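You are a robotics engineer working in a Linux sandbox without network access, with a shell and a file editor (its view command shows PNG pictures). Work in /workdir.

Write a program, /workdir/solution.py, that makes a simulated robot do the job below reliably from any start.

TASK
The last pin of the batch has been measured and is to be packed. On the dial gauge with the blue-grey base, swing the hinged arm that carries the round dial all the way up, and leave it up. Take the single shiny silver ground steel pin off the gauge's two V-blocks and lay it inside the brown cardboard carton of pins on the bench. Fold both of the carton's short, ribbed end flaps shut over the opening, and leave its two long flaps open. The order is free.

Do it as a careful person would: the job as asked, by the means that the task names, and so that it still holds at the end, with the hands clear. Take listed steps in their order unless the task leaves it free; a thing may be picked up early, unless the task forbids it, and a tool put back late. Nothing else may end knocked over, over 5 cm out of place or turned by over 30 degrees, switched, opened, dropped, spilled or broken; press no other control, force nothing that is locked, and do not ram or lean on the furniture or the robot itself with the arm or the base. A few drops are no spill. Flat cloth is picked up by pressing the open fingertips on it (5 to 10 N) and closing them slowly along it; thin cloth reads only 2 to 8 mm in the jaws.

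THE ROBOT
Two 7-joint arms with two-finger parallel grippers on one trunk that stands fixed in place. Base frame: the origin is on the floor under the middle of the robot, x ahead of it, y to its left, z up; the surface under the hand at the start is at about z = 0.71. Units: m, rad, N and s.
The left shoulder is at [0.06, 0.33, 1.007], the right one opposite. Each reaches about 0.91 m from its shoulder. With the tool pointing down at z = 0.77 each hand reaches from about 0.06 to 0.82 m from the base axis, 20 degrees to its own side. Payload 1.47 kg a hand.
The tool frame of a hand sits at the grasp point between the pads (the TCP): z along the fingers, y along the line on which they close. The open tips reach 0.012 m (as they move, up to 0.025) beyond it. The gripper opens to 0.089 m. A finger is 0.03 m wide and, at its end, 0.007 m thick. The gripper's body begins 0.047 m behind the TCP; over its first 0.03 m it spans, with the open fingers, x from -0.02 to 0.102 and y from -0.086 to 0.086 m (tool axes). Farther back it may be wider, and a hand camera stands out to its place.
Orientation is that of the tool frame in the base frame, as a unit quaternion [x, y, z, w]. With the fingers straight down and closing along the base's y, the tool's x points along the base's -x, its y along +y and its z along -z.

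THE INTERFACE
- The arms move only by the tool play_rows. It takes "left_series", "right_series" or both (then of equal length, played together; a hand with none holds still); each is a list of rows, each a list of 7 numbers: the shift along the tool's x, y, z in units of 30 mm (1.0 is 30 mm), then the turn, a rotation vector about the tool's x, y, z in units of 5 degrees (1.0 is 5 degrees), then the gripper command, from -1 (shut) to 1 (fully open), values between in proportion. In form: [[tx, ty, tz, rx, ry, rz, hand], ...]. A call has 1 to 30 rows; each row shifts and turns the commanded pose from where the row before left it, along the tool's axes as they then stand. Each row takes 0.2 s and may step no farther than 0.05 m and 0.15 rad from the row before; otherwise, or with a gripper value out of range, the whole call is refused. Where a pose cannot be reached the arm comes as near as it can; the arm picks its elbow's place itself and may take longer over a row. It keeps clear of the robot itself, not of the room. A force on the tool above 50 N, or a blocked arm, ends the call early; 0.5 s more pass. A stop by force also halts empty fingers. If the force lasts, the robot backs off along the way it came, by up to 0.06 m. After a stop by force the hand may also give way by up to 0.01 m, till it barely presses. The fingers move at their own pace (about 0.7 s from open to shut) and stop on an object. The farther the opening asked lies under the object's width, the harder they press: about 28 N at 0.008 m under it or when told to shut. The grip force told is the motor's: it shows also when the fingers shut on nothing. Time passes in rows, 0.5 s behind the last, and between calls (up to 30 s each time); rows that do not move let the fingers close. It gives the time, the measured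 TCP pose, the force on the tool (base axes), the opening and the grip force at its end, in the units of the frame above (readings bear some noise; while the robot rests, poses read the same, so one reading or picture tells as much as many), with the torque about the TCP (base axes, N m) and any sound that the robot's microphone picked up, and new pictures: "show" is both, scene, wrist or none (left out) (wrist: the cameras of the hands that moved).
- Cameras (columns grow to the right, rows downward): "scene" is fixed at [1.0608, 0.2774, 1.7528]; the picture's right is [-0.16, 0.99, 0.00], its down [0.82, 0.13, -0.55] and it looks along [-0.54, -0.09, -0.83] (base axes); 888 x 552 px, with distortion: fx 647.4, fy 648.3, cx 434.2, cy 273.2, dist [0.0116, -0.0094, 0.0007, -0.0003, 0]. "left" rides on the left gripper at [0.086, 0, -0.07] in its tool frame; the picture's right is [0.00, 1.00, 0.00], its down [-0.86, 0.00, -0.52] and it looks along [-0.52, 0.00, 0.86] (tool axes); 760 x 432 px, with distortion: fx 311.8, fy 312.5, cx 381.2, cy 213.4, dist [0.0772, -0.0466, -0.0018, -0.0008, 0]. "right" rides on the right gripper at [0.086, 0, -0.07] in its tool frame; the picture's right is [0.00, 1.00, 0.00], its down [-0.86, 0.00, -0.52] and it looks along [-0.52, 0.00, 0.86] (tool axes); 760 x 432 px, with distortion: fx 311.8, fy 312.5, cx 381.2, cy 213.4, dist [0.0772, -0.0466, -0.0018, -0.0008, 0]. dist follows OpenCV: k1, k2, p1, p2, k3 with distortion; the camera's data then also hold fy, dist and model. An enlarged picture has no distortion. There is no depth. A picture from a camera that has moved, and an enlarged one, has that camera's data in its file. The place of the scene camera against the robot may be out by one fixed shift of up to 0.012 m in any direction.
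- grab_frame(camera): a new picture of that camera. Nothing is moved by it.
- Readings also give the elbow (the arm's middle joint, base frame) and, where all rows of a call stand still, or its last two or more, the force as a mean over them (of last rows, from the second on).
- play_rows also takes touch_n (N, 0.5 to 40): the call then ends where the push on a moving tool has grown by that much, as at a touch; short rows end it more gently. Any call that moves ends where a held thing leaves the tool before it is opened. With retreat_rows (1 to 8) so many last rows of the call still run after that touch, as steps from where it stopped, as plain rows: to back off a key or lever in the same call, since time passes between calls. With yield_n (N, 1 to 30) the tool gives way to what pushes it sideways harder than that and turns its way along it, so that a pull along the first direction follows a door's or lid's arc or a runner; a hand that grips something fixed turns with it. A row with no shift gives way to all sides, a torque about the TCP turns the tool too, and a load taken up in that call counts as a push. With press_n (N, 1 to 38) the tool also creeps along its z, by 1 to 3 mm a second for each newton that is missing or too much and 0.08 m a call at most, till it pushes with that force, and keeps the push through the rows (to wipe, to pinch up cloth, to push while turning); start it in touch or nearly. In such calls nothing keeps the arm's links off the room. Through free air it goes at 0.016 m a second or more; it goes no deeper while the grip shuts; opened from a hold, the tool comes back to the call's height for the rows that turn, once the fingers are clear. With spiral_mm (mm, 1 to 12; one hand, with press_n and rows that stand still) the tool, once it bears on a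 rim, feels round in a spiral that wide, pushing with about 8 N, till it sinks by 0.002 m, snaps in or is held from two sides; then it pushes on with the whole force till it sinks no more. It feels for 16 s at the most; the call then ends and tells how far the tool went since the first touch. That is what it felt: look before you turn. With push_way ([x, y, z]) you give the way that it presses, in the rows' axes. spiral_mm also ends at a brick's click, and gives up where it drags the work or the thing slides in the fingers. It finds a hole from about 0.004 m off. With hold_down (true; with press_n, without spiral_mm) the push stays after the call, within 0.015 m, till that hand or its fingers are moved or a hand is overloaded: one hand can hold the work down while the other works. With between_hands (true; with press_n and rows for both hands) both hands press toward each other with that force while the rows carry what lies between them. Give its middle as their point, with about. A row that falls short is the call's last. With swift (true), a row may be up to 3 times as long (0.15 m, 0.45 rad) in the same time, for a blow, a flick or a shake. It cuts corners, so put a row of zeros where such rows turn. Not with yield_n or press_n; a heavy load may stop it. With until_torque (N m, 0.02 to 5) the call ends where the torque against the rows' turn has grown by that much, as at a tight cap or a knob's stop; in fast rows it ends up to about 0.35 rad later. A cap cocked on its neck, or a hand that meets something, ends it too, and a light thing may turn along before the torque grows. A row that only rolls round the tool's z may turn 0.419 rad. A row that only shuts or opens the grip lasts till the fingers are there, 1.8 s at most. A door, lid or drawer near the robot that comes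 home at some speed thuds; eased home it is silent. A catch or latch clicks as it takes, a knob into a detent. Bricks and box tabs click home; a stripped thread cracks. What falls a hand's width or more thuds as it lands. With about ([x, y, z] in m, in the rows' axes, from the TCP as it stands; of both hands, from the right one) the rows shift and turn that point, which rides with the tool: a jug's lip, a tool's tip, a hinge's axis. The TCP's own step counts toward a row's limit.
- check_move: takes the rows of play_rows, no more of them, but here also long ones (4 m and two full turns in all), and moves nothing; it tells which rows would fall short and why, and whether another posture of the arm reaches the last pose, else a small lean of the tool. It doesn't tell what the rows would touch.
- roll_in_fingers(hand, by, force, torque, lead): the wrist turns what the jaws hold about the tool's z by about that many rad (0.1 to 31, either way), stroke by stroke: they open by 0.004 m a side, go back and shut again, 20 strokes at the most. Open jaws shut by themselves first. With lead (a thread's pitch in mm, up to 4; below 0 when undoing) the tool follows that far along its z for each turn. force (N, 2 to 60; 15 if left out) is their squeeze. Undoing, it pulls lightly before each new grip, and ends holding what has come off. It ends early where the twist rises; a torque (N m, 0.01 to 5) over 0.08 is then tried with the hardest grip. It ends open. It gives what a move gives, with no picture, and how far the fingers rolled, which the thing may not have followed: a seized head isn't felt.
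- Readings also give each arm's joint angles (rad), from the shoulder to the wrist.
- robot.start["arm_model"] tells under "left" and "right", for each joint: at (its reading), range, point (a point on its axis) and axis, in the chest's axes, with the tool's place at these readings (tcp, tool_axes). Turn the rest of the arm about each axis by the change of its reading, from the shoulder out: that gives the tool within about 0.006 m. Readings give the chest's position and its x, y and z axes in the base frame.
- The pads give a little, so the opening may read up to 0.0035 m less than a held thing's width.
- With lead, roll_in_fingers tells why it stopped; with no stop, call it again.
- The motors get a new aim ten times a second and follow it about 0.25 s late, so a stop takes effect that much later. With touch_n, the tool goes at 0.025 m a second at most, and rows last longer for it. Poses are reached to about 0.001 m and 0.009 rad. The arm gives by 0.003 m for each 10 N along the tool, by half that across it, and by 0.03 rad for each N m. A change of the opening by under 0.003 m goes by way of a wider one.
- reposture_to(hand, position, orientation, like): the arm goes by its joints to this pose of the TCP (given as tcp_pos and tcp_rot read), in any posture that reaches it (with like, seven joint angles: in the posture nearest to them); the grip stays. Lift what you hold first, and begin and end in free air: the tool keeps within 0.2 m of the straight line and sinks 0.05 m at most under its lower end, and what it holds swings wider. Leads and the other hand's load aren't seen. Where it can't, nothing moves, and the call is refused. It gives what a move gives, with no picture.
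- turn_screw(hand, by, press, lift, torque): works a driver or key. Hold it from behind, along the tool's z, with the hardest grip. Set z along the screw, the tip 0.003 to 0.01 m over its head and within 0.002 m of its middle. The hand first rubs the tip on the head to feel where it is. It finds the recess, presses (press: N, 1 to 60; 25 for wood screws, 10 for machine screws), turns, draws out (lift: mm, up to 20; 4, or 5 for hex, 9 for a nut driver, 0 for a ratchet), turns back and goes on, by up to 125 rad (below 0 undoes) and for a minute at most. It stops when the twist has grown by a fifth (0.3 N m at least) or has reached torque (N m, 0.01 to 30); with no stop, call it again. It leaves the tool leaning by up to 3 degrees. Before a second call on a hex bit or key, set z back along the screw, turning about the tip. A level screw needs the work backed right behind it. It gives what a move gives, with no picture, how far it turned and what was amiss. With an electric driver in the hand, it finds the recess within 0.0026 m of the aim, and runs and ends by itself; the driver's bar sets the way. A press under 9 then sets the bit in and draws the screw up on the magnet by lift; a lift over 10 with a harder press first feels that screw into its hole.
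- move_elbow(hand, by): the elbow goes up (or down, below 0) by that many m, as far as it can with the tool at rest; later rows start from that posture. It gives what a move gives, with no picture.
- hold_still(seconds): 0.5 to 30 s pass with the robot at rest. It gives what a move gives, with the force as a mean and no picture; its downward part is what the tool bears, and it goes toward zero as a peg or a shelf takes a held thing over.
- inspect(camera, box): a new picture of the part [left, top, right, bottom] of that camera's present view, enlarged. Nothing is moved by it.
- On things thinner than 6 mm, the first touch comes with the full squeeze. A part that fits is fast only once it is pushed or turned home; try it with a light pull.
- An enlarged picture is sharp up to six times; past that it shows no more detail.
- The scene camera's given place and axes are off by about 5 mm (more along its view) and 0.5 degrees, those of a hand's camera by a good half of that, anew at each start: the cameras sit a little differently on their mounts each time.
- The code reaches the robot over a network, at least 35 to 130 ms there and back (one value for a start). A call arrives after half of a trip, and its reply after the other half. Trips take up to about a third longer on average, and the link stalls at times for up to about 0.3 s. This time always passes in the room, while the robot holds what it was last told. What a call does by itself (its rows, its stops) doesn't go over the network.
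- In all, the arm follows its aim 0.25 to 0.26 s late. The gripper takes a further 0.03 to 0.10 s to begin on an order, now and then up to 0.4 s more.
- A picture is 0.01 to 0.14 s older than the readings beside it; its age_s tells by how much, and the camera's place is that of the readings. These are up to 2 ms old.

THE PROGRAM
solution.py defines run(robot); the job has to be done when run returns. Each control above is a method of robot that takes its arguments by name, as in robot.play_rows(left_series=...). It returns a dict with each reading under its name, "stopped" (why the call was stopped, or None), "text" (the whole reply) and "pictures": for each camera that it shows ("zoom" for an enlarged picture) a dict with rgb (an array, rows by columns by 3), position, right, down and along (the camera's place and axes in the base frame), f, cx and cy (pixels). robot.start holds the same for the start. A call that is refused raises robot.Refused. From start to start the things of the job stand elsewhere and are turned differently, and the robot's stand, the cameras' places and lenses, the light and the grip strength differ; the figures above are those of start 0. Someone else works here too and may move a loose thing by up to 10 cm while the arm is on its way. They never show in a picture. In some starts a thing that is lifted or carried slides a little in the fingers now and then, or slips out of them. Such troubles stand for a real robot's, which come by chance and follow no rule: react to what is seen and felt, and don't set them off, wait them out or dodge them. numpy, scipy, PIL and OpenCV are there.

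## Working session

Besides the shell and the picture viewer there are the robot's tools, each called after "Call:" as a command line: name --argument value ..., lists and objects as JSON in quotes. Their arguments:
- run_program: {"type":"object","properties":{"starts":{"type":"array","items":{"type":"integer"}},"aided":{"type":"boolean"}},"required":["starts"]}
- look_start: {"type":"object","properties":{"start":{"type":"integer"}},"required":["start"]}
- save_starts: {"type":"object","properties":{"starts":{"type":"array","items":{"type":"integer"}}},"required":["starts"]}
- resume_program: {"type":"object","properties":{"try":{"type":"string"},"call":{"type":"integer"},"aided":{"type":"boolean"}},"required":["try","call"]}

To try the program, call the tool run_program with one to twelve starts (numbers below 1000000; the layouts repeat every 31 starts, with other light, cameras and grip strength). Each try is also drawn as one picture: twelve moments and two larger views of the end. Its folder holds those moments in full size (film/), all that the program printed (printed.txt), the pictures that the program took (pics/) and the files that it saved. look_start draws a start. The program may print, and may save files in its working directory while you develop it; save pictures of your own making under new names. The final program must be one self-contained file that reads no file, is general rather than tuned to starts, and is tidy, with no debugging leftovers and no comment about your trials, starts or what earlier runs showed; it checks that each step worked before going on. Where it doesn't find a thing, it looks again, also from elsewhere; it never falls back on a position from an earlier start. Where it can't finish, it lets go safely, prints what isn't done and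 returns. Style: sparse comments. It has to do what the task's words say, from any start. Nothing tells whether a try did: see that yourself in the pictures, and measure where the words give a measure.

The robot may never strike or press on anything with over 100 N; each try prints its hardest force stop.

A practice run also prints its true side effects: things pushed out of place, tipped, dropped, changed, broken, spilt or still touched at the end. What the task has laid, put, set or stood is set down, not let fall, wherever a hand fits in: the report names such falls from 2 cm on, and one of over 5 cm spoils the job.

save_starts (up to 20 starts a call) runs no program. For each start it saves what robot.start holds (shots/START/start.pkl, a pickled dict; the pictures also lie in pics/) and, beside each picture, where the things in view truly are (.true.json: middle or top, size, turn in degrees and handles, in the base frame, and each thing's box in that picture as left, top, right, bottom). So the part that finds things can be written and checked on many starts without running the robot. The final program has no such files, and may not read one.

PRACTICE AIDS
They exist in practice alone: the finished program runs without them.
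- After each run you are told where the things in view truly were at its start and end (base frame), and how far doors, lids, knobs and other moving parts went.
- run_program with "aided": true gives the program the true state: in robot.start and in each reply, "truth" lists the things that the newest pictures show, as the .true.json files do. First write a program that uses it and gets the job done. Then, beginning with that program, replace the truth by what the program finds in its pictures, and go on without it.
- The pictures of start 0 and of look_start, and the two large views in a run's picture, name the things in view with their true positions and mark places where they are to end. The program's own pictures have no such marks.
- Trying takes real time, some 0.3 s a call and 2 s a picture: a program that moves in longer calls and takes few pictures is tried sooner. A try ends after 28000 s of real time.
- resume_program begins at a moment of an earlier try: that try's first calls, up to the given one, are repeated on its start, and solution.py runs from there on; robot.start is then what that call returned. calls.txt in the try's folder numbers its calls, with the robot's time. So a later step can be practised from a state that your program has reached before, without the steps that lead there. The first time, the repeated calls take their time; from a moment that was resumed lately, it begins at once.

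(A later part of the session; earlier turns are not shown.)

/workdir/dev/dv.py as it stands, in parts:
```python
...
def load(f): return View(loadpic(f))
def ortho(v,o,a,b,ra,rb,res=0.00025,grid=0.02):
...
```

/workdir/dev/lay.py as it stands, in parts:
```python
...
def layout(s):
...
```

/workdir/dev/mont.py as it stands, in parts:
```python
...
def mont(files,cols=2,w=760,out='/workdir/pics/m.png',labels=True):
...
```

```bash
cd /workdir; cat src/b_hand.py src/c_plan.py
```

```text
# ---------------------------------------------------------------- arms

class Kinematics:
    STRETCH = 0.642

    def __init__(self, model, chest):
        self.at = np.array(model['at'])
        self.lo, self.hi = np.array(model['range']).T
        self.points, self.axes = np.array(model['point']) + chest, unit(model['axis'])
        self.tcp = np.array(model['tcp']) + chest
        self.R = Rotation.from_matrix(np.array(model['tool_axes']).T).as_matrix()
        self.shoulder = self.points[0]

    def forward(self, q):
        R, t, points, axes = np.eye(3), np.zeros(3), [], []
        for point, axis, change in zip(self.points, self.axes, q - self.at):
            points.append(R @ point + t)
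            axes.append(R @ axis)
            R = R @ cv2.Rodrigues(axis * change)[0]
            t = points[-1] - R @ point
        return R @ self.tcp + t, R @ self.R, np.array(points), np.array(axes)

    def inverse(self, pose, q, margin=0.15):
        """Joint angles near q that reach the pose, or None."""
        for _ in range(60):
            p, R, points, axes = self.forward(q)
            error = np.r_[pose[0] - p, 0.25 * cv2.Rodrigues(pose[1] @ R.T)[0].ravel()]
            size = np.linalg.norm(error)
            if size < 5e-4:
                return q
            J = np.vstack([np.cross(axes, p - points).T, 0.25 * axes.T])
            step = J.T @ np.linalg.solve(J @ J.T + 4e-4 * np.eye(6), error * min(1, 0.12 / size))
            q = np.clip(q + step, self.lo + margin, self.hi - margin)
        return None

    def stretch(self, pose):
        """Distance from the shoulder to the wrist."""
        z = pose[1][:, 2]
        d = pose[0] - 0.247 * z - self.shoulder
        return np.hypot(d @ z, np.linalg.norm(np.cross(d, z)) - 0.076)

    def outward(self, point):
        return unit(flat(point - self.shoulder))

    def eased(self, pose, limit=0.625):
        """The pose, leaned away from the shoulder as far as the reach asks."""
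        axis = np.cross(self.outward(pose[0]), Z)
        for lean in range(0, 62, 2):
            leaned = pose[0], turn(axis, lean) @ pose[1]
            if self.stretch(leaned) < limit:
                break
        return leaned

    def posture(self, way):
        """An elbow-up posture at the way's first pose from which all of it can be followed, or None."""
        way = subdivide(way, 0.05, 0.25)
        if max(map(self.stretch, way)) > self.STRETCH:
            return None
        p, R = way[0]
        out = self.outward(p - 0.2 * R[:, 2])
        swing = np.arctan2(out[1], out[0]) * self.axes[0, 2]
        found = [self.inverse(way[0], np.array([swing, 0.2, 0, 1.6, 0, 1.3, roll])) for roll in (0, 2, -2)]
        for first in sorted((q for q in found if q is not None), key=lambda q: abs(q[2]) + 0.3 * abs(q[4])):
            q = first
            for pose in way[1:]:
                q = self.inverse(pose, q)
                if q is None:
                    break
            if q is not None and abs(first[2]) < 1.2 and abs(q[2]) < 1.2:
                return first
        return None


class Hand:
    FULL = 0.089

    def __init__(self, robot, side, readings):
        self.robot, self.side, self.readings = robot, side, readings
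        self.kin = Kinematics(readings['arm_model'][side], np.array(readings['chest position']))
        self.aim = self.pose()
        self.grip = 1.0
        self.camera_fix = np.zeros(6)

    def read(self, name):
        return np.array(self.readings[f'{self.side}_{name}'])

    def pose(self):
        return self.read('tcp_pos'), Rotation.from_quat(self.read('tcp_rot')).as_matrix()

    def width(self):
        return float(self.read('gripper_width'))

    def note(self, reply, aim):
        self.readings.update(reply)
        lost = reply['stopped'] or 'commanded pose is now' in reply['text'] or not self.is_at(aim, 0.008)
        self.aim = self.pose() if lost else aim
        return reply['stopped']

    def is_at(self, pose, within=0.004):
        p, R = self.pose()
        return np.linalg.norm(p - pose[0]) < within and np.linalg.norm(rotvec(R.T @ pose[1])) < 10 * within

    def follow(self, way, step=0.03, angle=0.12, **guard):
        """Moves through the poses; returns why it stopped early, or None."""
        poses = subdivide([self.aim, *way], step, angle)
        rows = [[*(a[1].T @ (b[0] - a[0]) / 0.03).tolist(), *(np.degrees(rotvec(a[1].T @ b[1])) / 5).tolist(),
                 self.grip] for a, b in zip(poses, poses[1:])]
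        for i in range(0, len(rows), 30):
            part = rows[i:i + 30]
            aim = poses[i + len(part)]
            stopped = self.note(self.robot.play_rows(**{f'{self.side}_series': part}, **guard), aim)
            if stopped or self.aim is not aim:
                return stopped or 'fell short'
        return None

    def move(self, way, **options):
        stopped = self.follow(way, **options)
        if stopped:
            raise Trouble(f'the {self.side} hand did not get through ({stopped})')

    def shift(self, by, **options):
        return self.follow([(self.aim[0] + by, self.aim[1])], **options)

    def set_opening(self, opening):
        self.grip = float(np.clip(2 * opening / self.FULL - 1, -1, 1))
        self.follow([self.aim])

    def mean_force(self):
        self.note(self.robot.hold_still(seconds=0.8), self.aim)
        return self.read('ft_force')

    def rise(self):
        p, R = self.aim
        if p[2] < TRAVEL_Z - 0.01:
            heights = np.arange(p[2] + 0.04, TRAVEL_Z + 0.04, 0.04).clip(max=TRAVEL_Z)
            self.move([self.kin.eased((np.r_[p[:2], z], R), self.kin.STRETCH) for z in heights])

    def travel(self, way):
        """Goes through free air to the first pose of a way, in a posture that suits the rest of it."""
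        self.rise()
        q = self.kin.posture(way)
        if q is None:
            raise Trouble(f'a pose is out of the {self.side} hand\'s reach')
        p, R = way[0]
        try:
            reply = self.robot.reposture_to(hand=self.side, position=p.tolist(), like=q.tolist(),
                                            orientation=Rotation.from_matrix(R).as_quat().tolist())
        except self.robot.Refused as reason:
            raise Trouble(f'the {self.side} arm found no way ({reason})')
        if self.note(reply, way[0]) or not self.is_at(way[0], 0.008):
            raise Trouble(f'the {self.side} arm did not arrive ({reply["stopped"]})')

    def park(self):
        out = heading(50 * np.sign(self.kin.shoulder[1]))
        pose = flat(self.kin.shoulder) + 0.36 * out + 1.12 * Z, frame(-Z, out)
        if not self.is_at(pose, 0.01):
            self.travel([pose])


# ---------------------------------------------------------------- planning

Swing = namedtuple('Swing', 'hand opening squeeze approach arc')
Grasp = namedtuple('Grasp', 'hand opening approach strokes escape held score')
Fold = namedtuple('Fold', 'key hand approach sweep')
PIN_DEPTH, LIFT = 0.020, 0.007


def from_above(hand, pose, step=0.04):
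    """A way that comes straight down to the pose from the travel height."""
    p, R = pose
    n = max(1, int(np.ceil((TRAVEL_Z - p[2]) / step)))
    heights = np.linspace(max(TRAVEL_Z, p[2] + 0.02), p[2], n + 1)[:-1]
    return [hand.kin.eased((np.r_[p[:2], z], R), hand.kin.STRETCH - 0.002) for z in heights] + [pose]


def plan_swing(hands, gauge, others):
    """Holds the knob, or the dial's case where the knob is out of reach; the grip turns on its own axis."""
    knob = [('knob', gauge.KNOB + 0.003 * X, 0.015, 0.044, 0.010, lean, 30, side)
            for lean in (-8, -4, 0, 4) for side in (0, 16, -16)]
    dial = [('dial', gauge.DIAL, 0.008, Hand.FULL, 0.066, lean, 55, 0) for lean in (10, 20, 30, 40)]
    for (part, point, depth, opening, squeeze, lean, gain, side), hand in itertools.product(knob + dial, hands):
        def pose(angle):
            slip = lean + gain * angle / gauge.UP - angle
            R = gauge.R @ turn(-Y, angle) @ turn(X, side) @ turn(-Y, slip) @ frame(-Z, X)
            return gauge.swung(point, angle) - depth * R[:, 2], R
        p, R = pose(0)
        approach = from_above(hand, hand.kin.eased((p - 0.03 * R[:, 2], R), hand.kin.STRETCH)) + [(p, R)]
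        angles = np.linspace(0, gauge.UP, 6)
        if max(hand.kin.stretch(pose(a)) for a in angles) > hand.kin.STRETCH:
            continue
        gaps = [clearance(np.vstack([gauge.cloud(a, part), others]), [pose(a)], opening) for a in angles]
        gaps.append(clearance(np.vstack([gauge.cloud(0), others]), subdivide(approach, 0.015, 0.1), opening))
        if min(gaps) > 0.004 and hand.kin.posture(approach + [pose(a) for a in angles]) is not None:
            return Swing(hand, opening, squeeze, approach, pose)
    raise Trouble('no hand can get at the gauge arm')


def pin_in_world(held, pose):
    return Pin(pose[0] + pose[1] @ held.centre, pose[1] @ held.axis)


def pin_clearance(cloud, held, poses):
    least = 0.03
    for pose in poses:
        centre, axis = pin_in_world(held, pose)
        d = cloud - centre
        d -= np.clip(d @ axis, PIN_R - PIN_LEN / 2, PIN_LEN / 2 - PIN_R)[:, None] * axis
        least = min(least, np.linalg.norm(d, axis=1).min() - PIN_R)
    return least


def laying_pose(held, pin):
    """The tool pose that puts the held pin there, with the fingers pointing down."""
    R = frame(np.cross(pin.axis, np.cross(-Z, pin.axis)), pin.axis) @ \
        frame(np.cross(held.axis, np.cross(Z, held.axis)), held.axis).T
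    return pin.centre - R @ held.centre, R


def escape_moves(pin, cloud):
    """Level moves (shift, twist), best first, after which the pin can go straight up; with the room they leave."""
    cloud = cloud[np.linalg.norm(flat(cloud - pin.centre), axis=1) < 0.22]
    itself, across, moves = Pin(np.zeros(3), pin.axis), np.cross(Z, pin.axis), []
    at_rest = pin_clearance(cloud, itself, [(pin.centre + LIFT * Z, np.eye(3))])
    for a, b, twist in itertools.product((0, 0.006, -0.006, 0.014, -0.014, 0.025, -0.025),
                                         (0, 0.03, -0.03, 0.06, -0.06, 0.1, -0.1), (0, 10, -10, 20, -20)):
        start, shift = pin.centre + LIFT * Z, a * across + b * pin.axis
        level = [(start + t * shift, turn(Z, t * twist)) for t in (0.12, 0.3, 0.5, 0.75, 1)]
        near = pin_clearance(cloud, itself, level)
        if near < min(at_rest - 0.0005, 0.003):
            continue
        up = [(start + shift + h * Z, turn(Z, twist)) for h in np.arange(0, 0.2, 0.008)]
        room = pin_clearance(cloud, itself, up)
        cost = 0.02 * np.linalg.norm(shift) + 5e-5 * abs(twist) + 0.5 * max(0.003 - near, 0)
        if room > 0.001:
            moves.append((min(room, 0.008) - cost, shift, twist))
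    return sorted(moves, key=lambda m: -m[0])[:40]


def plan_escape(hand, pose, pin, moves, cloud):
    """The first of the moves that the gripper has room for."""
    p, R = pose[0] + LIFT * Z, pose[1]
    at_rest = clearance(cloud, [pose], 2 * PIN_R)
    for score, shift, twist in moves:
        aside = pin.centre + shift + turn(Z, twist) @ (p - pin.centre), turn(Z, twist) @ R
        way = [(p, R)] + from_above(hand, aside)[::-1]
        if max(map(hand.kin.stretch, way)) <= hand.kin.STRETCH and \
                clearance(cloud, subdivide(way, 0.012, 0.1), 2 * PIN_R) > min(0.6 * at_rest, 0.005):
            return score, way
    return -np.inf, None


def plan_packing(hand, held, carton):
    """A way down into the carton that lays the pin lengthwise on the others, or None."""
    cloud, options = carton.cloud(), []
    for sign, along, across in itertools.product((1, -1), np.linspace(-0.04, 0.04, 5), (0, 0.008, -0.008)):
        pin = Pin(carton.world([along, across, carton.FILL_Z + PIN_R]), sign * carton.R[:, 0])
        p, R = laying_pose(held, pin)
        stretch = hand.kin.stretch((p, R))
        if stretch < hand.kin.STRETCH - 0.003:
            facing = R[:, 0] @ hand.kin.outward(p)
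            options.append((abs(along) + 3 * abs(across) + 3 * max(stretch - 0.615, 0) - 0.02 * facing, (p, R)))
    for _, (p, R) in sorted(options, key=lambda o: o[0]):
        way = from_above(hand, (p, R)) + [(p - 0.014 * Z, R)]
        poses = subdivide(way, 0.025, 0.1)
        if clearance(cloud, poses, 0.020) > 0.010 and pin_clearance(cloud, held, poses) > 0.015 \
                and hand.kin.posture(way) is not None:
            return way
    return None


def grasp_poses(hands, pin, cloud, raised):
    """Collision-free grasps as (gap, cost, hand, pose, opening, distance from the pin's middle)."""
    down = np.cross(pin.axis, np.cross(-Z, pin.axis))
    leans = [(0, 0), (0, 15), (0, -15), (0, 30), (0, -30)] if raised else [(0, 0), (8, 0), (-8, 0), (0, 9), (0, -9)]
    spots = np.linspace(-0.036, 0.036, 13) if raised else np.linspace(-0.072, 0.072, 25)
    for hand, sign, (pitch, lean), along in itertools.product(hands, (1, -1), leans, spots):
        R = frame(down, sign * pin.axis) @ turn(Y, pitch) @ turn(X, lean)
        shallow = bool(pitch or lean) and not raised
        depth = PIN_DEPTH + 0.002 * shallow - 0.004 * raised
        pose = pin.centre + along * pin.axis - depth * R[:, 2], R
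        stretch = hand.kin.stretch(pose)
        if stretch > hand.kin.STRETCH or (pitch and abs(along) > 0.055):
            continue
        cost = 0.03 * abs(along) + 0.006 * shallow + 2e-5 * abs(lean) + 0.08 * max(stretch - 0.62, 0) \
            + 0.0003 * (1 - R[:, 0] @ hand.kin.outward(pose[0]))
        for opening in (0.022,) if shallow and lean else (0.022, 0.027, 0.034):
            gap = min(clearance(cloud, [pose], opening), opening / 2 - PIN_R, 0.009)
            if gap > 0:
                yield gap, cost, hand, pose, opening, along


def plan_grasp(hands, pin, cloud, gauge, carton):
    """The roomiest grasp, by preference one with which that hand also reaches into the carton.

    The pin sags when it is held near an end. There it is first drawn along its axis and then gripped anew.
    """
    raised = gauge.local(pin.centre)[2] > gauge.PLATE[1][2] + 3 * PIN_R
    itself = Pin(np.zeros(3), pin.axis)

    @functools.lru_cache(None)
    def after_feeding(feed):
        fed = Pin(pin.centre + feed * pin.axis, pin.axis)
        gaps = [pin_clearance(cloud, itself, [(c, np.eye(3))]) for c in (pin.centre, fed.centre)]
        falls = gauge.on_plate(pin.centre) and not gauge.on_plate(fed.centre, 0.010)
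        if feed and (raised or falls or gaps[1] < min(gaps[0] - 0.001, 0.002)):
            return fed, []
        return fed, escape_moves(fed, cloud)

    options = []
    for gap, cost, hand, pose, opening, along in grasp_poses(hands, pin, cloud, raised):
        feeds = [along - np.sign(along) * left for left in (0, 0.012, 0.024) if left < abs(along) - 0.02]
        for feed in feeds + [0.0] * int(abs(along) < 0.037):
            extra = 0.002 * bool(feed) + 0.05 * abs(along - feed) + 0.3 * max(abs(along - feed) - 0.025 - 0.011 * raised, 0)
            options.append((gap, cost + extra, hand, pose, opening, round(feed, 3)))
    best, best_score, packs = None, -np.inf, {}
    for gap, cost, hand, pose, opening, feed in sorted(options, key=lambda o: o[1] - o[0]):
        if gap - cost + 0.008 <= best_score:
            break
        fed, moves = after_feeding(feed)
        if not moves or gap - cost + moves[0][0] <= best_score:
            continue
        held = Pin((fed.centre - pose[0]) @ pose[1], pin.axis @ pose[1])
        key = hand.side, *np.round(held.centre, 3), *np.round(held.axis * np.sign(held.axis[0]), 2)
        if key not in packs:
            packs[key] = plan_packing(hand, held, carton) is not None
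        cost += 0 if packs[key] else 0.004
        approach = from_above(hand, pose)
        count = int(np.ceil(abs(feed) / 0.031))
        strokes = [(pose[0] + feed / count * pin.axis, pose[1]) for _ in range(count)]
        drawn = strokes[:1]
        gap = min(gap, clearance(cloud, subdivide(approach, 0.012, 0.1), opening),
                  clearance(cloud, subdivide([pose] + drawn, 0.012, 0.1), opening))
        if gap <= 0 or gap - cost + moves[0][0] <= best_score:
            continue
        room, escape = plan_escape(hand, pose, fed, moves, cloud)
        if gap - cost + room > best_score and hand.kin.posture(approach + drawn + escape) is not None:
            best_score = gap - cost + room
            best = Grasp(hand, opening, approach, strokes, escape, held, best_score)
    return best


def plan_fold(hands, carton, i, others, failed):
    """The shut fingers go under the flap, lift it and sweep it over to just short of shut."""
    cloud = np.vstack([carton.cloud(without=i), others])
    out = carton.R @ carton.FLAPS[i][0]
    length, half = carton.FLAPS[i][3:]
    start, radius, options = carton.angles[i] + 21, length - 0.024, []
    for hand, bearing, lean, roll in itertools.product(
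            hands, (0, 30, -30, 60, -60, 90, -90, 115, -115), (48, 38), (0, 180)):
        key = i, hand.side, bearing
        back = turn(Z, bearing) @ out
        first = frame(-Z * np.cos(np.radians(lean)) - back * np.sin(np.radians(lean)), Z)
        edge = np.sign(bearing) * (half - 0.026) * min(1, abs(bearing) / 60)

        def pose(angle):
            tip = carton.on_flap(i, radius, np.interp(angle, [90, 150], [0, edge]), angle)
            last = hand.kin.eased((tip + 0.024 * Z, frame(-Z, out if roll else -out)), 0.632)
            R = blend((tip, first), last, np.interp(angle, [65, 165], [1, 0]))[1]
            return tip - tip_reach(0) * R[:, 2], R
        under = pose(start)
        entry = under[0] + 0.06 * back * np.interp(start, [120, 170], [0.3, 1]), under[1]
        stretch = max(hand.kin.stretch(under), hand.kin.stretch(entry))
        if stretch > hand.kin.STRETCH or abs(abs(bearing) - roll) > 120:
            continue
        cost = abs(bearing) / 100 + (lean < 45) * 0.3 + abs(abs(bearing) - roll) / 900 + 2 * failed.count(key) \
            + 0.3 * stretch + 12 * max(stretch - 0.59, 0)
        sweep = [pose(a) for a in np.linspace(start, 14, 2 + int(start / 12))]
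        options.append((cost, Fold(key, hand, from_above(hand, entry) + [under], sweep)))
    with_flap = np.vstack([carton.cloud(), others])
    for need in (0.016, 0.006):
        for _, fold in sorted(options, key=lambda o: o[0]):
            p, R = fold.sweep[-1]
            sweep = fold.sweep + [(p - 0.018 * Z, R)]
            if clearance(cloud, sweep, 0.0) > need and clearance(with_flap, fold.approach[:-1], 0.0) > need \
                    and fold.hand.kin.posture(fold.approach + sweep) is not None:
                return fold
    raise Trouble('no hand can get under a short flap')


def viewpoint(hand, target, height, roll=0.0, ahead=0.0):
    """The tool points at the target from that height, rolled about its axis; ahead tips the camera's view up."""
    out = hand.kin.outward(target)
    for lean in range(0, 62, 3):
        R = turn(np.cross(out, Z), lean) @ frame(-Z, turn(Z, roll) @ out)
        pose = target - R[:, 2] * (target[2] - height) / R[2, 2], R @ turn(Y, ahead)
        if hand.kin.stretch(pose) < 0.62:
            break
    return pose
```

```bash
cd /workdir; cat dev/job_aided.py dev/cam.py dev/dv.py dev/mont.py dev/lay.py dev/tplan.py
```

```text
import pickle
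class Job:
    def __init__(self, robot):
        self.robot, self.readings = robot, dict(robot.start)
        self.hands = [Hand(robot, side, self.readings) for side in ('left', 'right')]
        self.T={}; self.learn(robot.start); self.log=[]
    def learn(self,rep):
        for x in rep['truth']: self.T[x['name']+('_top' if 'top' in x else '')]=x
    def snap(self,hand,tag,target=None,zoom=1.7):
        rep=self.robot.grab_frame(camera=hand.side); self.learn(rep); pic=rep['pictures'][hand.side]
        e=dict(tag=tag,side=hand.side,pose=hand.pose(),width=hand.width(),pic=pic,truth=rep['truth'])
        if target is not None:
            u,v=View(pic).project(target); a,b=380/zoom,216/zoom
            u=np.clip(u,a,760-a); v=np.clip(v,b,432-b)
            e['zoom']=self.robot.inspect(camera=hand.side,box=[int(u-a),int(v-b),int(u+a),int(v+b)])['pictures']['zoom']
        self.log.append(e)
    def state(self):
        T=self.T
        self.gauge=Gauge(*T['comparator arm']['pivot'][:2],0)
        o=np.array(T['pin carton outer short flap']['pivot']); i=np.array(T['pin carton inner short flap']['pivot'])
        self.carton=Carton(*((o+i)/2)[:2],np.degrees(np.arctan2(*(i-o)[1::-1])),[T['pin carton %s flap'%k]['now'] for k in('outer short','inner short','taped','plain')])
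        p=T['ground steel pin']; self.pin=Pin(np.array(p['centre']),heading(p['yaw'])); self.arm=T['comparator arm']['now']
    def nearest(self,p): return min(self.hands,key=lambda h:np.linalg.norm(h.kin.shoulder-p))
    def use(self,hand):
        for h in self.hands:
            if h is not hand: h.park()
        return hand
    def look_gauge(self,tag):
        c=self.gauge.fixed([0.055,0,-0.045]); h=self.use(self.nearest(c)); h.set_opening(h.FULL)
        for roll in (-85,0,85):
            h.travel([viewpoint(h,c,TRAVEL_Z,roll)]); self.snap(h,tag,c)
        self.state()
    def look_carton(self,tag,h=None):
        c=self.carton.centre+0.8*Z; h=self.use(h or self.nearest(c))
        if h.width()<0.008 or h.width()>0.016: h.set_opening(h.FULL)
        h.travel([viewpoint(h,c,1.12,0,6)]); self.snap(h,tag); self.state()
    def raise_arm(self):
        w=plan_swing(self.hands,self.gauge,np.vstack([self.carton.cloud(),self.pin.cloud()])); h=self.use(w.hand)
        h.set_opening(w.opening); h.travel(w.approach+[w.arc(a) for a in (25,50,75,100)])
        h.move(w.approach[1:-1]); h.move(w.approach[-1:],step=0.006,touch_n=8)
        f0=h.mean_force(); h.set_opening(w.squeeze); print('held',h.width(),h.read('grasp_force'),h.mean_force()-f0)
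        for a in (0,32,64):
            print(' ',h.follow([w.arc(b) for b in np.linspace(a,a+32,9)[1:]]),h.read('ft_force')-f0,h.width())
        print(' ',h.follow([w.arc(b) for b in np.linspace(96,103,8)[1:]],touch_n=6),h.read('ft_force')-f0)
        h.set_opening(w.opening); p,R=h.aim; h.move([(p-0.05*R[:,2],R)],step=0.012); h.rise()
    def pick(self,g):
        h=self.use(g.hand); h.set_opening(g.opening); h.travel(g.approach+g.escape)
        k=len(g.approach)-3
        h.move(g.approach[1:k]); self.snap(h,'pregrasp'); p,R=g.approach[-1]
        h.move(g.approach[k:-1]+[(p+0.035*Z,R)],step=0.015)
        print('down',h.follow([(p,R)],step=0.005,touch_n=5),h.pose()[0]-p)
        f0=h.mean_force(); t0=h.read('ft_torque'); h.set_opening(0); print('grip',h.width(),h.read('grasp_force'),h.mean_force()-f0)
        print(' ',h.follow(g.escape[:2],step=0.005,angle=0.04),h.read('ft_force')-f0); print(' ',h.follow(g.escape[2:],step=0.015))
        print('lifted',h.width(),h.mean_force()-f0,(h.read('ft_torque')-t0)@h.pose()[1],g.held.centre); self.snap(h,'held'); p=self.T['ground steel pin']; print(p['centre'],p['tilt'],pin_in_world(g.held,h.pose()).centre)
    def lay(self,h,way):
        h.travel(way); h.move(way[1:2]); self.snap(h,'prelay')
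        p,R=way[-2]
        h.move(way[2:-2]+[(p+0.02*Z,R)],step=0.015)
        print('lay',h.follow(way[-1:],step=0.003,touch_n=3),h.pose()[0]-p,h.read('ft_force'))
        h.set_opening(0.020); h.shift(0.03*Z,step=0.008); h.move(way[-3::-1])
    def move_pin(self):
        for _ in range(3):
            cloud=np.vstack([self.gauge.cloud(self.arm),self.carton.cloud()]+([self.gauge.plate_cloud()] if self.pin.centre[2]<0.73 else []))
            g=plan_grasp(self.hands,self.pin,cloud,self.carton); h=g.hand
            self.pick(g)
            way=plan_packing(h,g.held,self.carton)
            if way:
                self.look_carton('carry',h); self.lay(h,plan_packing(h,g.held,self.carton)); self.look_carton('packed',h); return
            spot=self.gauge.fixed([-0.03,-0.24,0])*[1,1,0]+(BENCH_Z+PIN_R)*Z
            p,R=laying_pose(g.held,Pin(spot,X*np.sign(g.held.axis[0])))
            self.lay(h,from_above(h,(p,R))+[(p-0.01*Z,R)])
            h.set_opening(h.FULL); h=self.use(self.hands[1])
            for roll in (-85,0,85):
                h.travel([viewpoint(h,spot,TRAVEL_Z,roll)]); self.snap(h,'bench',spot)
            self.state(); print('relay',spot,self.pin)
    def fold(self,i):
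        f=plan_fold(self.hands,self.carton,i,self.gauge.cloud(self.arm),[]); h=self.use(f.hand); print(f.key)
        h.set_opening(0); h.travel(f.approach+f.sweep); self.snap(h,'prefold')
        h.move(f.approach[1:-2]); print(' ',h.follow(f.approach[-2:],step=0.01,touch_n=5))
        print(' ',h.follow(f.sweep,step=0.014),h.read('ft_force'))
        p,R=h.aim
        print(' ',h.follow([(p-0.026*Z,R)],step=0.002,touch_n=3),(h.pose()[0]+tip_reach(0)*h.pose()[1][:,2])[2],h.read('ft_force'),[l for l in self.readings['text'].split('\n') if 'heard' in l])
        h.shift(0.03*Z,step=0.015); h.rise()
        self.look_carton('folded')
def run(robot):
    np.set_printoptions(precision=4,suppress=True)
    j=Job(robot); j.state()
    try:
        for h in j.hands: h.park()
        j.look_carton('carton'); j.look_gauge('down')
        up=plan_grasp(j.hands,j.pin,np.vstack([j.gauge.cloud(100),j.carton.cloud()]),j.carton)
        down=plan_grasp(j.hands,j.pin,np.vstack([j.gauge.cloud(0),j.carton.cloud()]),j.carton)
        print('scores',up and round(up.score,4),down and round(down.score,4))
        if j.pin.centre[2]>0.79 or (down and (up is None or down.score>up.score+0.004)):
            j.move_pin(); j.look_gauge('empty'); j.raise_arm(); j.look_gauge('up')
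        else:
            j.raise_arm(); j.look_gauge('up'); j.move_pin()
        j.fold(0); j.fold(1)
    except Trouble as e: print('TROUBLE',e)
    pickle.dump(j.log,open('log.pkl','wb'))
class View:
    def __init__(s,pic):
        s.rgb=np.ascontiguousarray(pic['rgb']); s.pos=np.array(pic['position'],float)
        s.R=Rot.from_matrix(np.column_stack([pic['right'],pic['down'],pic['along']])).as_matrix()
        s.f=np.array([pic['f'],pic.get('fy',pic['f'])]); s.c=np.array([pic['cx'],pic['cy']])
        s.dist=np.array(pic.get('dist',np.zeros(5)),float)
    def project(s,P):
        c=(np.asarray(P,float)-s.pos)@s.R; z=np.maximum(c[...,2],1e-3); x=c[...,0]/z; y=c[...,1]/z
        k1,k2,p1,p2,k3=s.dist; r=np.minimum(x*x+y*y,2.2); k=1+r*(k1+r*(k2+r*k3))
        return np.stack([x*k+2*p1*x*y+p2*(r+2*x*x),y*k+p1*(r+2*y*y)+2*p2*x*y],-1)*s.f+s.c
    def ray(s,uv):
        uv=np.asarray(uv,float); K=np.array([[s.f[0],0,s.c[0]],[0,s.f[1],s.c[1]],[0,0,1]])
        n=cv2.undistortPoints(uv.reshape(-1,1,2),K,s.dist).reshape(uv.shape)
        return np.concatenate([n,np.ones(uv.shape[:-1]+(1,))],-1)@s.R.T
    def warp(s,P,img=None):
        uv=s.project(P).astype(np.float32)
        return cv2.remap(s.rgb if img is None else img,uv[...,0],uv[...,1],cv2.INTER_LINEAR)
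import json,glob,os,sys
exec(open('/workdir/dev/base0.py').read());exec(open('/workdir/dev/kin.py').read());exec(open('/workdir/dev/cam.py').read())
from mont import mont
np.set_printoptions(precision=4,suppress=True,linewidth=160)
def loadpic(f):
    d=json.load(open(f.replace('.png','.json'))); d['rgb']=cv2.imread(f)[...,::-1].copy(); return d
def load(f): return View(loadpic(f))
def ortho(v,o,a,b,ra,rb,res=0.00025,grid=0.02):
    A=np.arange(ra[0],ra[1],res);B=np.arange(rb[1],rb[0],-res)
    P=np.array(o)+A[None,:,None]*np.array(a)+B[:,None,None]*np.array(b)
    im=v.warp(P)[...,::-1].copy(); im=(255*(im/255.)**0.7).astype(np.uint8)
    for t in np.arange(np.ceil(ra[0]/grid)*grid,ra[1],grid):
        u=int(round((t-ra[0])/res)); im[::3,min(u,im.shape[1]-1)]=(0,255,255); cv2.putText(im,'%d'%round(t*1000),(u+2,12),0,0.4,(0,255,0),1)
    for t in np.arange(np.ceil(rb[0]/grid)*grid,rb[1],grid):
        u=min(int(round((rb[1]-t)/res)),im.shape[0]-1); im[u,::3]=(0,255,255); cv2.putText(im,'%d'%round(t*1000),(2,u-2),0,0.4,(0,255,0),1)
    return im
import cv2,numpy as np,sys
def mont(files,cols=2,w=760,out='/workdir/pics/m.png',labels=True):
    ims=[]
    for f in files:
        im=cv2.imread(f) if isinstance(f,str) else f
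        im=cv2.resize(im,(w,int(im.shape[0]*w/im.shape[1])),interpolation=cv2.INTER_AREA if im.shape[1]>w else cv2.INTER_CUBIC)
        if labels and isinstance(f,str): cv2.putText(im,'/'.join(f.split('/')[-3:]).replace('/pics','').replace('/film','')[-32:],(4,14),0,0.45,(0,255,255),1)
        ims.append(im)
    H=max(i.shape[0] for i in ims)
    ims=[np.vstack([i,np.zeros((H-i.shape[0],w,3),np.uint8)]) for i in ims]
    while len(ims)%cols: ims.append(ims[0]*0)
    cv2.imwrite(out,np.vstack([np.hstack(ims[i:i+cols]) for i in range(0,len(ims),cols)]))
if __name__=='__main__':
    mont(sys.argv[3:],int(sys.argv[1]),int(sys.argv[2]))
import json,pickle,numpy as np
def layout(s):
    T={}
    for c in ['scene','left','right']:
        for t in json.load(open(f'/workdir/shots/{s}/pics/000_{c}.true.json'))['things']:
            T.setdefault(t['name']+('_top' if 'top' in t else ''),t)
    o=np.array(T['pin carton outer short flap']['pivot']); i=np.array(T['pin carton inner short flap']['pivot'])
    c=(o+i)/2; yaw=np.arctan2(*(i-o)[1::-1])
    p=T['ground steel pin']
    return dict(gauge=np.array(T['comparator arm']['pivot'][:2]+[0.]),carton=np.array([c[0],c[1],yaw]),pin=(np.array(p['centre']),np.array([np.cos(np.radians(p['yaw'])),np.sin(np.radians(p['yaw'])),0])),T=T)
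def start(s): return pickle.load(open(f'/workdir/shots/{s}/start.pkl','rb'))
if __name__=='__main__':
  for s in range(31):
    L=layout(s); c=L['carton']; T=L['T']
    u=np.array([np.cos(c[2]),np.sin(c[2])]); v=np.array([-u[1],u[0]])
    print(s,c[:2].round(3),round(np.degrees(c[2])),'L %.3f R %.3f'%(np.hypot(c[0]-.06,c[1]-.33),np.hypot(c[0]-.06,c[1]+.33)),'pin rel',(L['pin'][0][:2]-L['gauge'][:2]).round(3),'dL %.3f'%np.hypot(*(L['pin'][0][:2]-[.06,.33])),'taped v',round((np.array(T['pin carton taped flap']['pivot'][:2])-c[:2])@v,3),'c-g',(c[:2]-L['gauge'][:2]).round(2))
import sys,time; sys.path.insert(0,'/workdir/dev')
from lay import *
for f in ('a_geom','b_hand','c_plan'): exec(open(f'/workdir/src/{f}.py').read())
FL=1
np.set_printoptions(precision=3,suppress=True)
for s in map(int,sys.argv[1:]) if sys.argv[1:] else range(31):
    L=layout(s); d=start(s); hands=[Hand(None,h,d) for h in('left','right')]
    g=Gauge(*L['gauge']); c=Carton(L['carton'][0],L['carton'][1],np.degrees(L['carton'][2]),[170,178,136,99]); pin=Pin(*L['pin'])
    t=time.time(); o=f'{s}: '
    try:
        w=plan_swing(hands,g,c.cloud()); R=w.arc(0)[1]; o+=f'{w.hand.side[0]} {w.opening}'
    except Trouble as e: o+=str(e)
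    for ang in (100,0):
        cl=np.vstack([g.cloud(ang),c.cloud()])
        if s==2 and ang: continue
        G=plan_grasp(hands,pin,cl,g,c)
        if G is None: o+=' | none'; continue
        way=plan_packing(G.hand,G.held,c)
        o+=f' | {G.score*1000:.0f} {G.hand.side[0]} w{G.opening*1000:.0f} x{G.held.centre[0]*1000:.0f} f{len(G.strokes)} z{G.approach[-1][1][2,2]:.2f} gap{1000*clearance(cl,subdivide(G.approach,.01,.1),G.opening):.0f} e{1000*np.linalg.norm(flat(G.escape[1][0]-G.escape[0][0])):.0f} '+('RELAY' if way is None else '')
    for i in ((0,1) if FL else ()):
        try:
            F=plan_fold(hands,c,i,np.vstack([g.cloud(100),trunk_cloud()]),[]); o+=f' | {F.key[1][0]}{F.key[2]}'; c.angles[i]=0
        except Trouble as e: o+=' | '+str(e)
    print(o,f'{time.time()-t:.1f}s',flush=True)
```

```bash
cd /workdir; python3 dev/mont.py 2 800 start0/pics/000_scene.png shots/9/pics/000_scene.png shots/9/pics/000_left.png shots/9/pics/000_right.png; python3 dev/lay.py; python3 dev/tplan.py 9 10 30
```

```text
0 [ 0.463 -0.218] -86 L 0.680 R 0.418 pin rel [0.074 0.066] dL 0.619 taped v -0.085 c-g [-0.12 -0.64]
1 [ 0.495 -0.228] 70 L 0.708 R 0.447 pin rel [0.12 0.  ] dL 0.651 taped v -0.085 c-g [-0.09 -0.65]
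2 [ 0.551 -0.222] -88 L 0.739 R 0.503 pin rel [ 0.028 -0.005] dL 0.554 taped v -0.085 c-g [-0.03 -0.59]
3 [ 0.546 -0.145] -87 L 0.679 R 0.520 pin rel [0.043 0.034] dL 0.569 taped v -0.085 c-g [-0.04 -0.46]
4 [ 0.586 -0.153] 95 L 0.714 R 0.555 pin rel [0.041 0.018] dL 0.675 taped v -0.085 c-g [-0.1  -0.57]
5 [ 0.494 -0.074] -90 L 0.593 R 0.504 pin rel [0.12 0.  ] dL 0.611 taped v -0.086 c-g [-0.04 -0.54]
6 [ 0.43  -0.067] 92 L 0.543 R 0.454 pin rel [0.078 0.018] dL 0.563 taped v -0.085 c-g [-0.11 -0.49]
7 [ 0.558 -0.169] -102 L 0.705 R 0.523 pin rel [ 0.038 -0.031] dL 0.613 taped v -0.086 c-g [-0.08 -0.54]
8 [ 0.465 -0.196] -90 L 0.664 R 0.426 pin rel [0.055 0.081] dL 0.557 taped v -0.086 c-g [-0.07 -0.62]
9 [ 0.549 -0.495] 179 L 0.959 R 0.516 pin rel [ 0.014 -0.033] dL 0.658 taped v -0.085 c-g [-0.09 -0.56]
10 [ 0.494 -0.115] 174 L 0.622 R 0.484 pin rel [ 0.037 -0.028] dL 0.573 taped v -0.085 c-g [-0.09 -0.58]
11 [ 0.517 -0.192] 73 L 0.694 R 0.477 pin rel [0.12 0.  ] dL 0.646 taped v -0.086 c-g [-0.07 -0.56]
12 [ 0.548 -0.065] 93 L 0.628 R 0.555 pin rel [0.12 0.  ] dL 0.660 taped v -0.085 c-g [-0.04 -0.53]
13 [ 0.534 -0.19 ] -91 L 0.703 R 0.494 pin rel [ 0.081 -0.003] dL 0.607 taped v -0.086 c-g [-0.05 -0.56]
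14 [ 0.449 -0.188] 107 L 0.648 R 0.414 pin rel [0.12 0.  ] dL 0.602 taped v -0.086 c-g [-0.09 -0.61]
15 [ 0.509 -0.06 ] -80 L 0.595 R 0.524 pin rel [0.12 0.  ] dL 0.651 taped v -0.086 c-g [-0.08 -0.48]
16 [ 0.549 -0.151] 111 L 0.686 R 0.521 pin rel [ 0.045 -0.015] dL 0.621 taped v -0.086 c-g [-0.09 -0.52]
17 [ 0.488 -0.092] -71 L 0.601 R 0.490 pin rel [0.12 0.  ] dL 0.651 taped v -0.085 c-g [-0.1  -0.51]
18 [ 0.423 -0.189] -82 L 0.633 R 0.389 pin rel [0.12 0.  ] dL 0.602 taped v -0.086 c-g [-0.11 -0.61]
19 [ 0.47  -0.219] -71 L 0.685 R 0.425 pin rel [0.12 0.  ] dL 0.602 taped v -0.085 c-g [-0.07 -0.64]
20 [ 0.501 -0.222] -88 L 0.707 R 0.454 pin rel [0.072 0.006] dL 0.549 taped v -0.085 c-g [-0.03 -0.59]
21 [ 0.649 -0.167] -77 L 0.771 R 0.611 pin rel [ 0.031 -0.023] dL 0.716 taped v -0.085 c-g [-0.09 -0.64]
22 [ 0.472 -0.265] -93 L 0.724 R 0.417 pin rel [ 0.043 -0.03 ] dL 0.518 taped v -0.085 c-g [-0.06 -0.64]
23 [ 0.5   -0.216] 112 L 0.701 R 0.455 pin rel [ 0.026 -0.015] dL 0.552 taped v -0.085 c-g [-0.08 -0.54]
24 [ 0.601 -0.172] -88 L 0.738 R 0.564 pin rel [0.069 0.075] dL 0.665 taped v -0.085 c-g [-0.03 -0.59]
25 [ 0.514 -0.233] 72 L 0.724 R 0.464 pin rel [ 0.035 -0.018] dL 0.565 taped v -0.085 c-g [-0.07 -0.65]
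26 [ 0.467 -0.045] -96 L 0.553 R 0.497 pin rel [0.12 0.  ] dL 0.602 taped v -0.085 c-g [-0.07 -0.46]
27 [ 0.476 -0.175] 93 L 0.654 R 0.444 pin rel [0.063 0.026] dL 0.611 taped v -0.085 c-g [-0.11 -0.64]
28 [ 0.499 -0.201] -75 L 0.689 R 0.458 pin rel [0.12 0.  ] dL 0.651 taped v -0.086 c-g [-0.09 -0.62]
29 [ 0.5   -0.134] 76 L 0.639 R 0.482 pin rel [0.12 0.  ] dL 0.646 taped v -0.085 c-g [-0.08 -0.5 ]
30 [ 0.463 -0.178] 79 L 0.648 R 0.431 pin rel [ 0.075 -0.077] dL 0.600 taped v -0.086 c-g [-0.12 -0.6 ]
9: l 0.089 | 1 r w22 x24 f2 z-0.99 gap5 e25  | 12 r w34 x-12 f2 z-1.00 gap15 e25  | no hand can get under a short flap | r30 5.3s
10: l 0.044 | 13 l w34 x0 f2 z-1.00 gap9 e6  | 13 l w34 x0 f2 z-1.00 gap11 e30  | r-90 | l-90 3.0s
30: l 0.044 | 7 l w22 x30 f0 z-1.00 gap3 e0  | -1 l w22 x30 f0 z-0.99 gap1 e0  | r0 | l0 7.1s
```

View /workdir/pics/m.png

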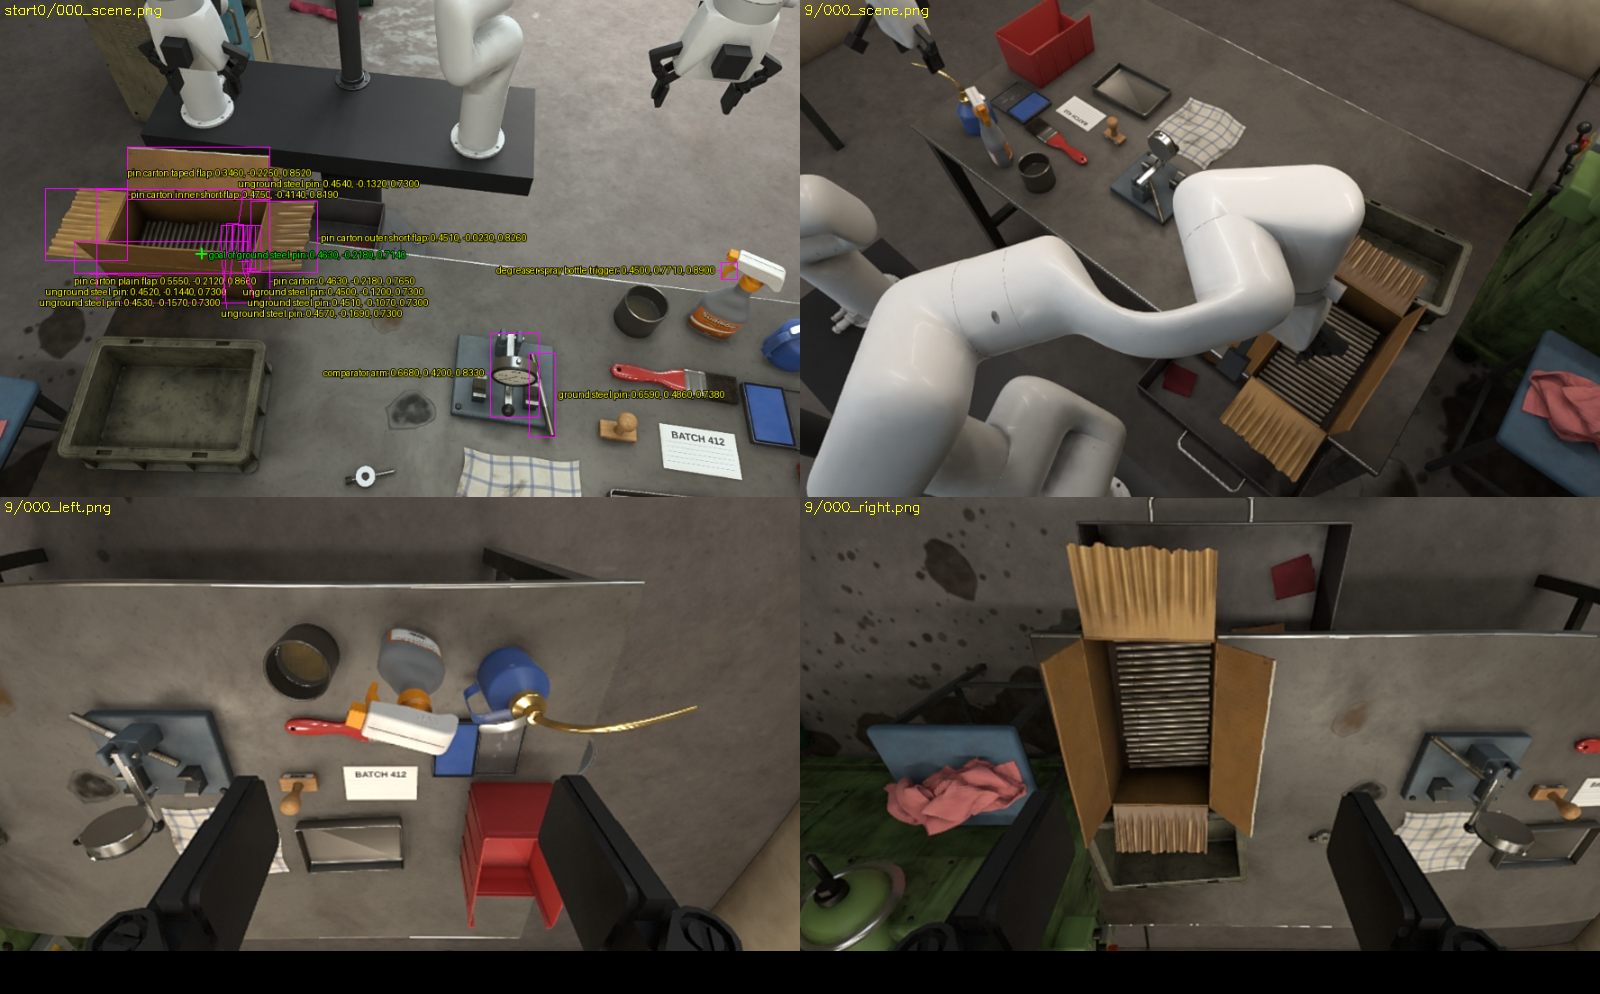

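```bash
cd /workdir/dev; cat > t.py <<'E'
from dv import *
from lay import *
import itertools
# crate rim height: ortho views at several heights from two cameras
s=5
ims=[]
for s in (0,5):
  L=layout(s)
  for c in ('scene','right'):
    v=load(f'/workdir/shots/{s}/pics/000_{c}.png')
    ims.append(ortho(v,[0,0,0.79],[0,-1,0],[1,0,0],(-0.1,0.5),(0.4,0.95),res=0.001,grid=0.05))
mont(ims,2,700)
E
python3 t.py
```

```text
(no output)
```

View /workdir/pics/m.png

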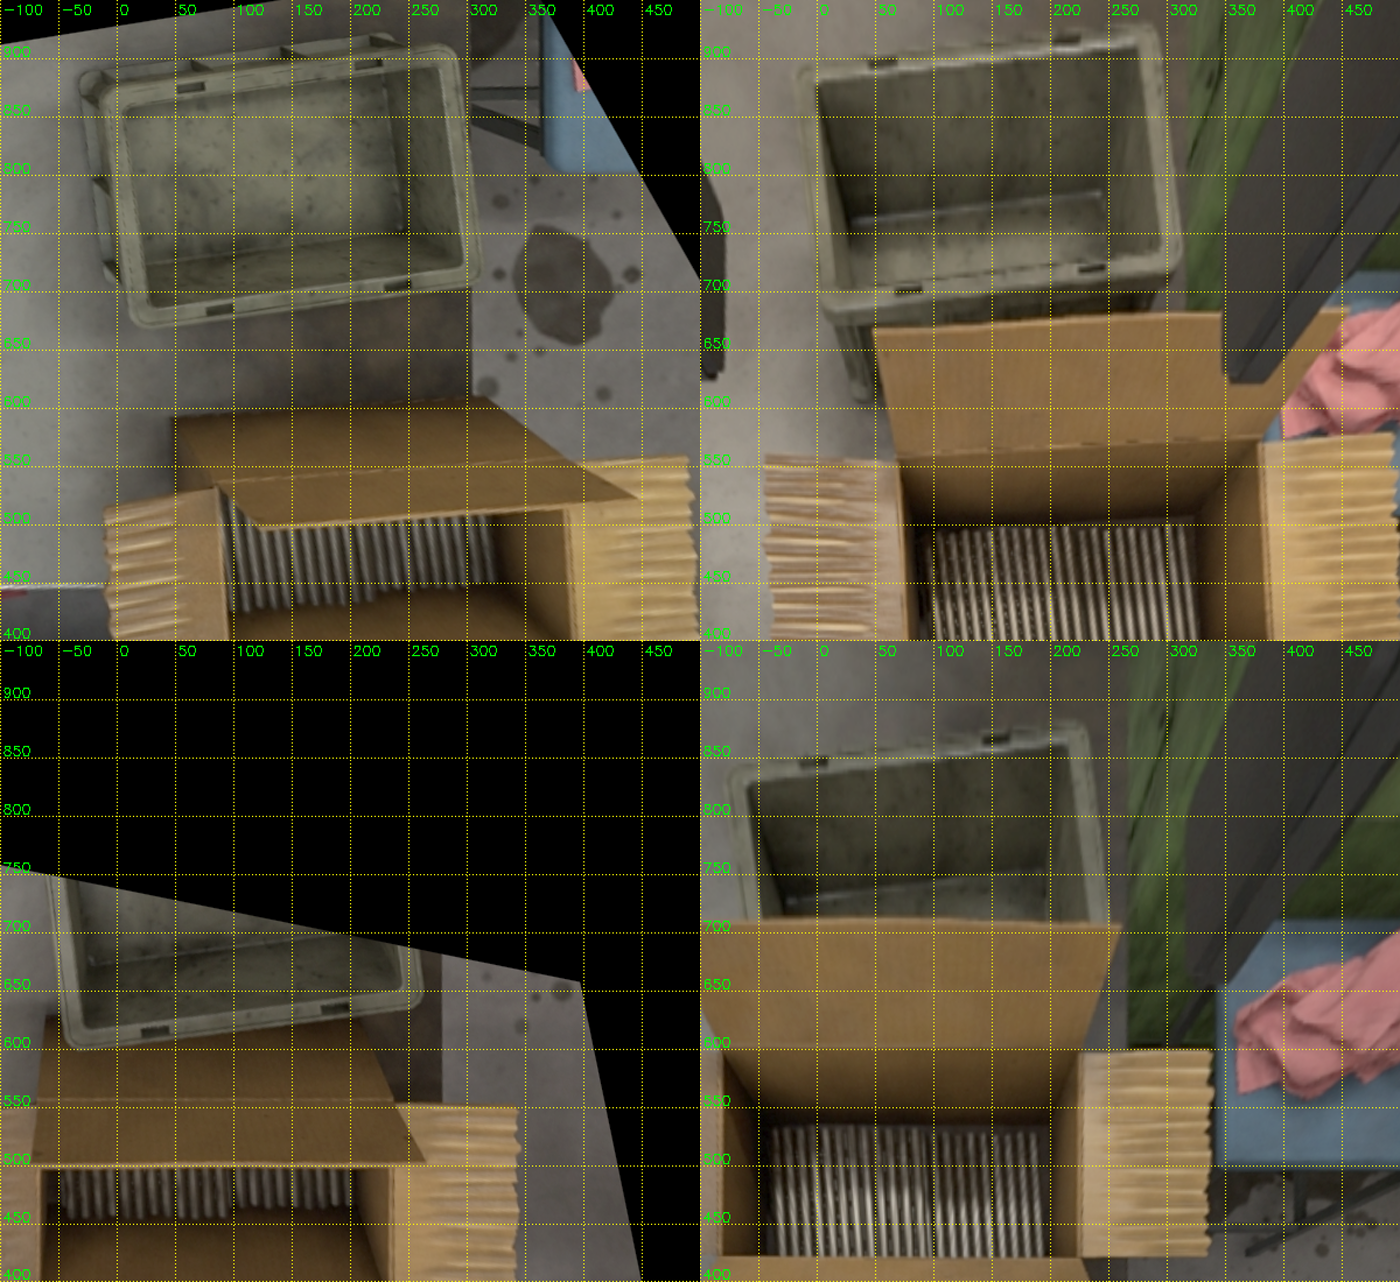

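```bash
cd /workdir/dev; cat > t.py <<'E'
from dv import *
from lay import *
ims=[]
for s,ra in ((9,(0.25,0.75)),(10,(-0.15,0.35))):
  for c in ('scene','right'):
    v=load(f'/workdir/shots/{s}/pics/000_{c}.png')
    ims.append(ortho(v,[0,0,0.80],[0,-1,0],[1,0,0],ra,(0.55,0.98),res=0.001,grid=0.05))
mont(ims,2,600)
E
python3 t.py
```

```text
(no output)
```

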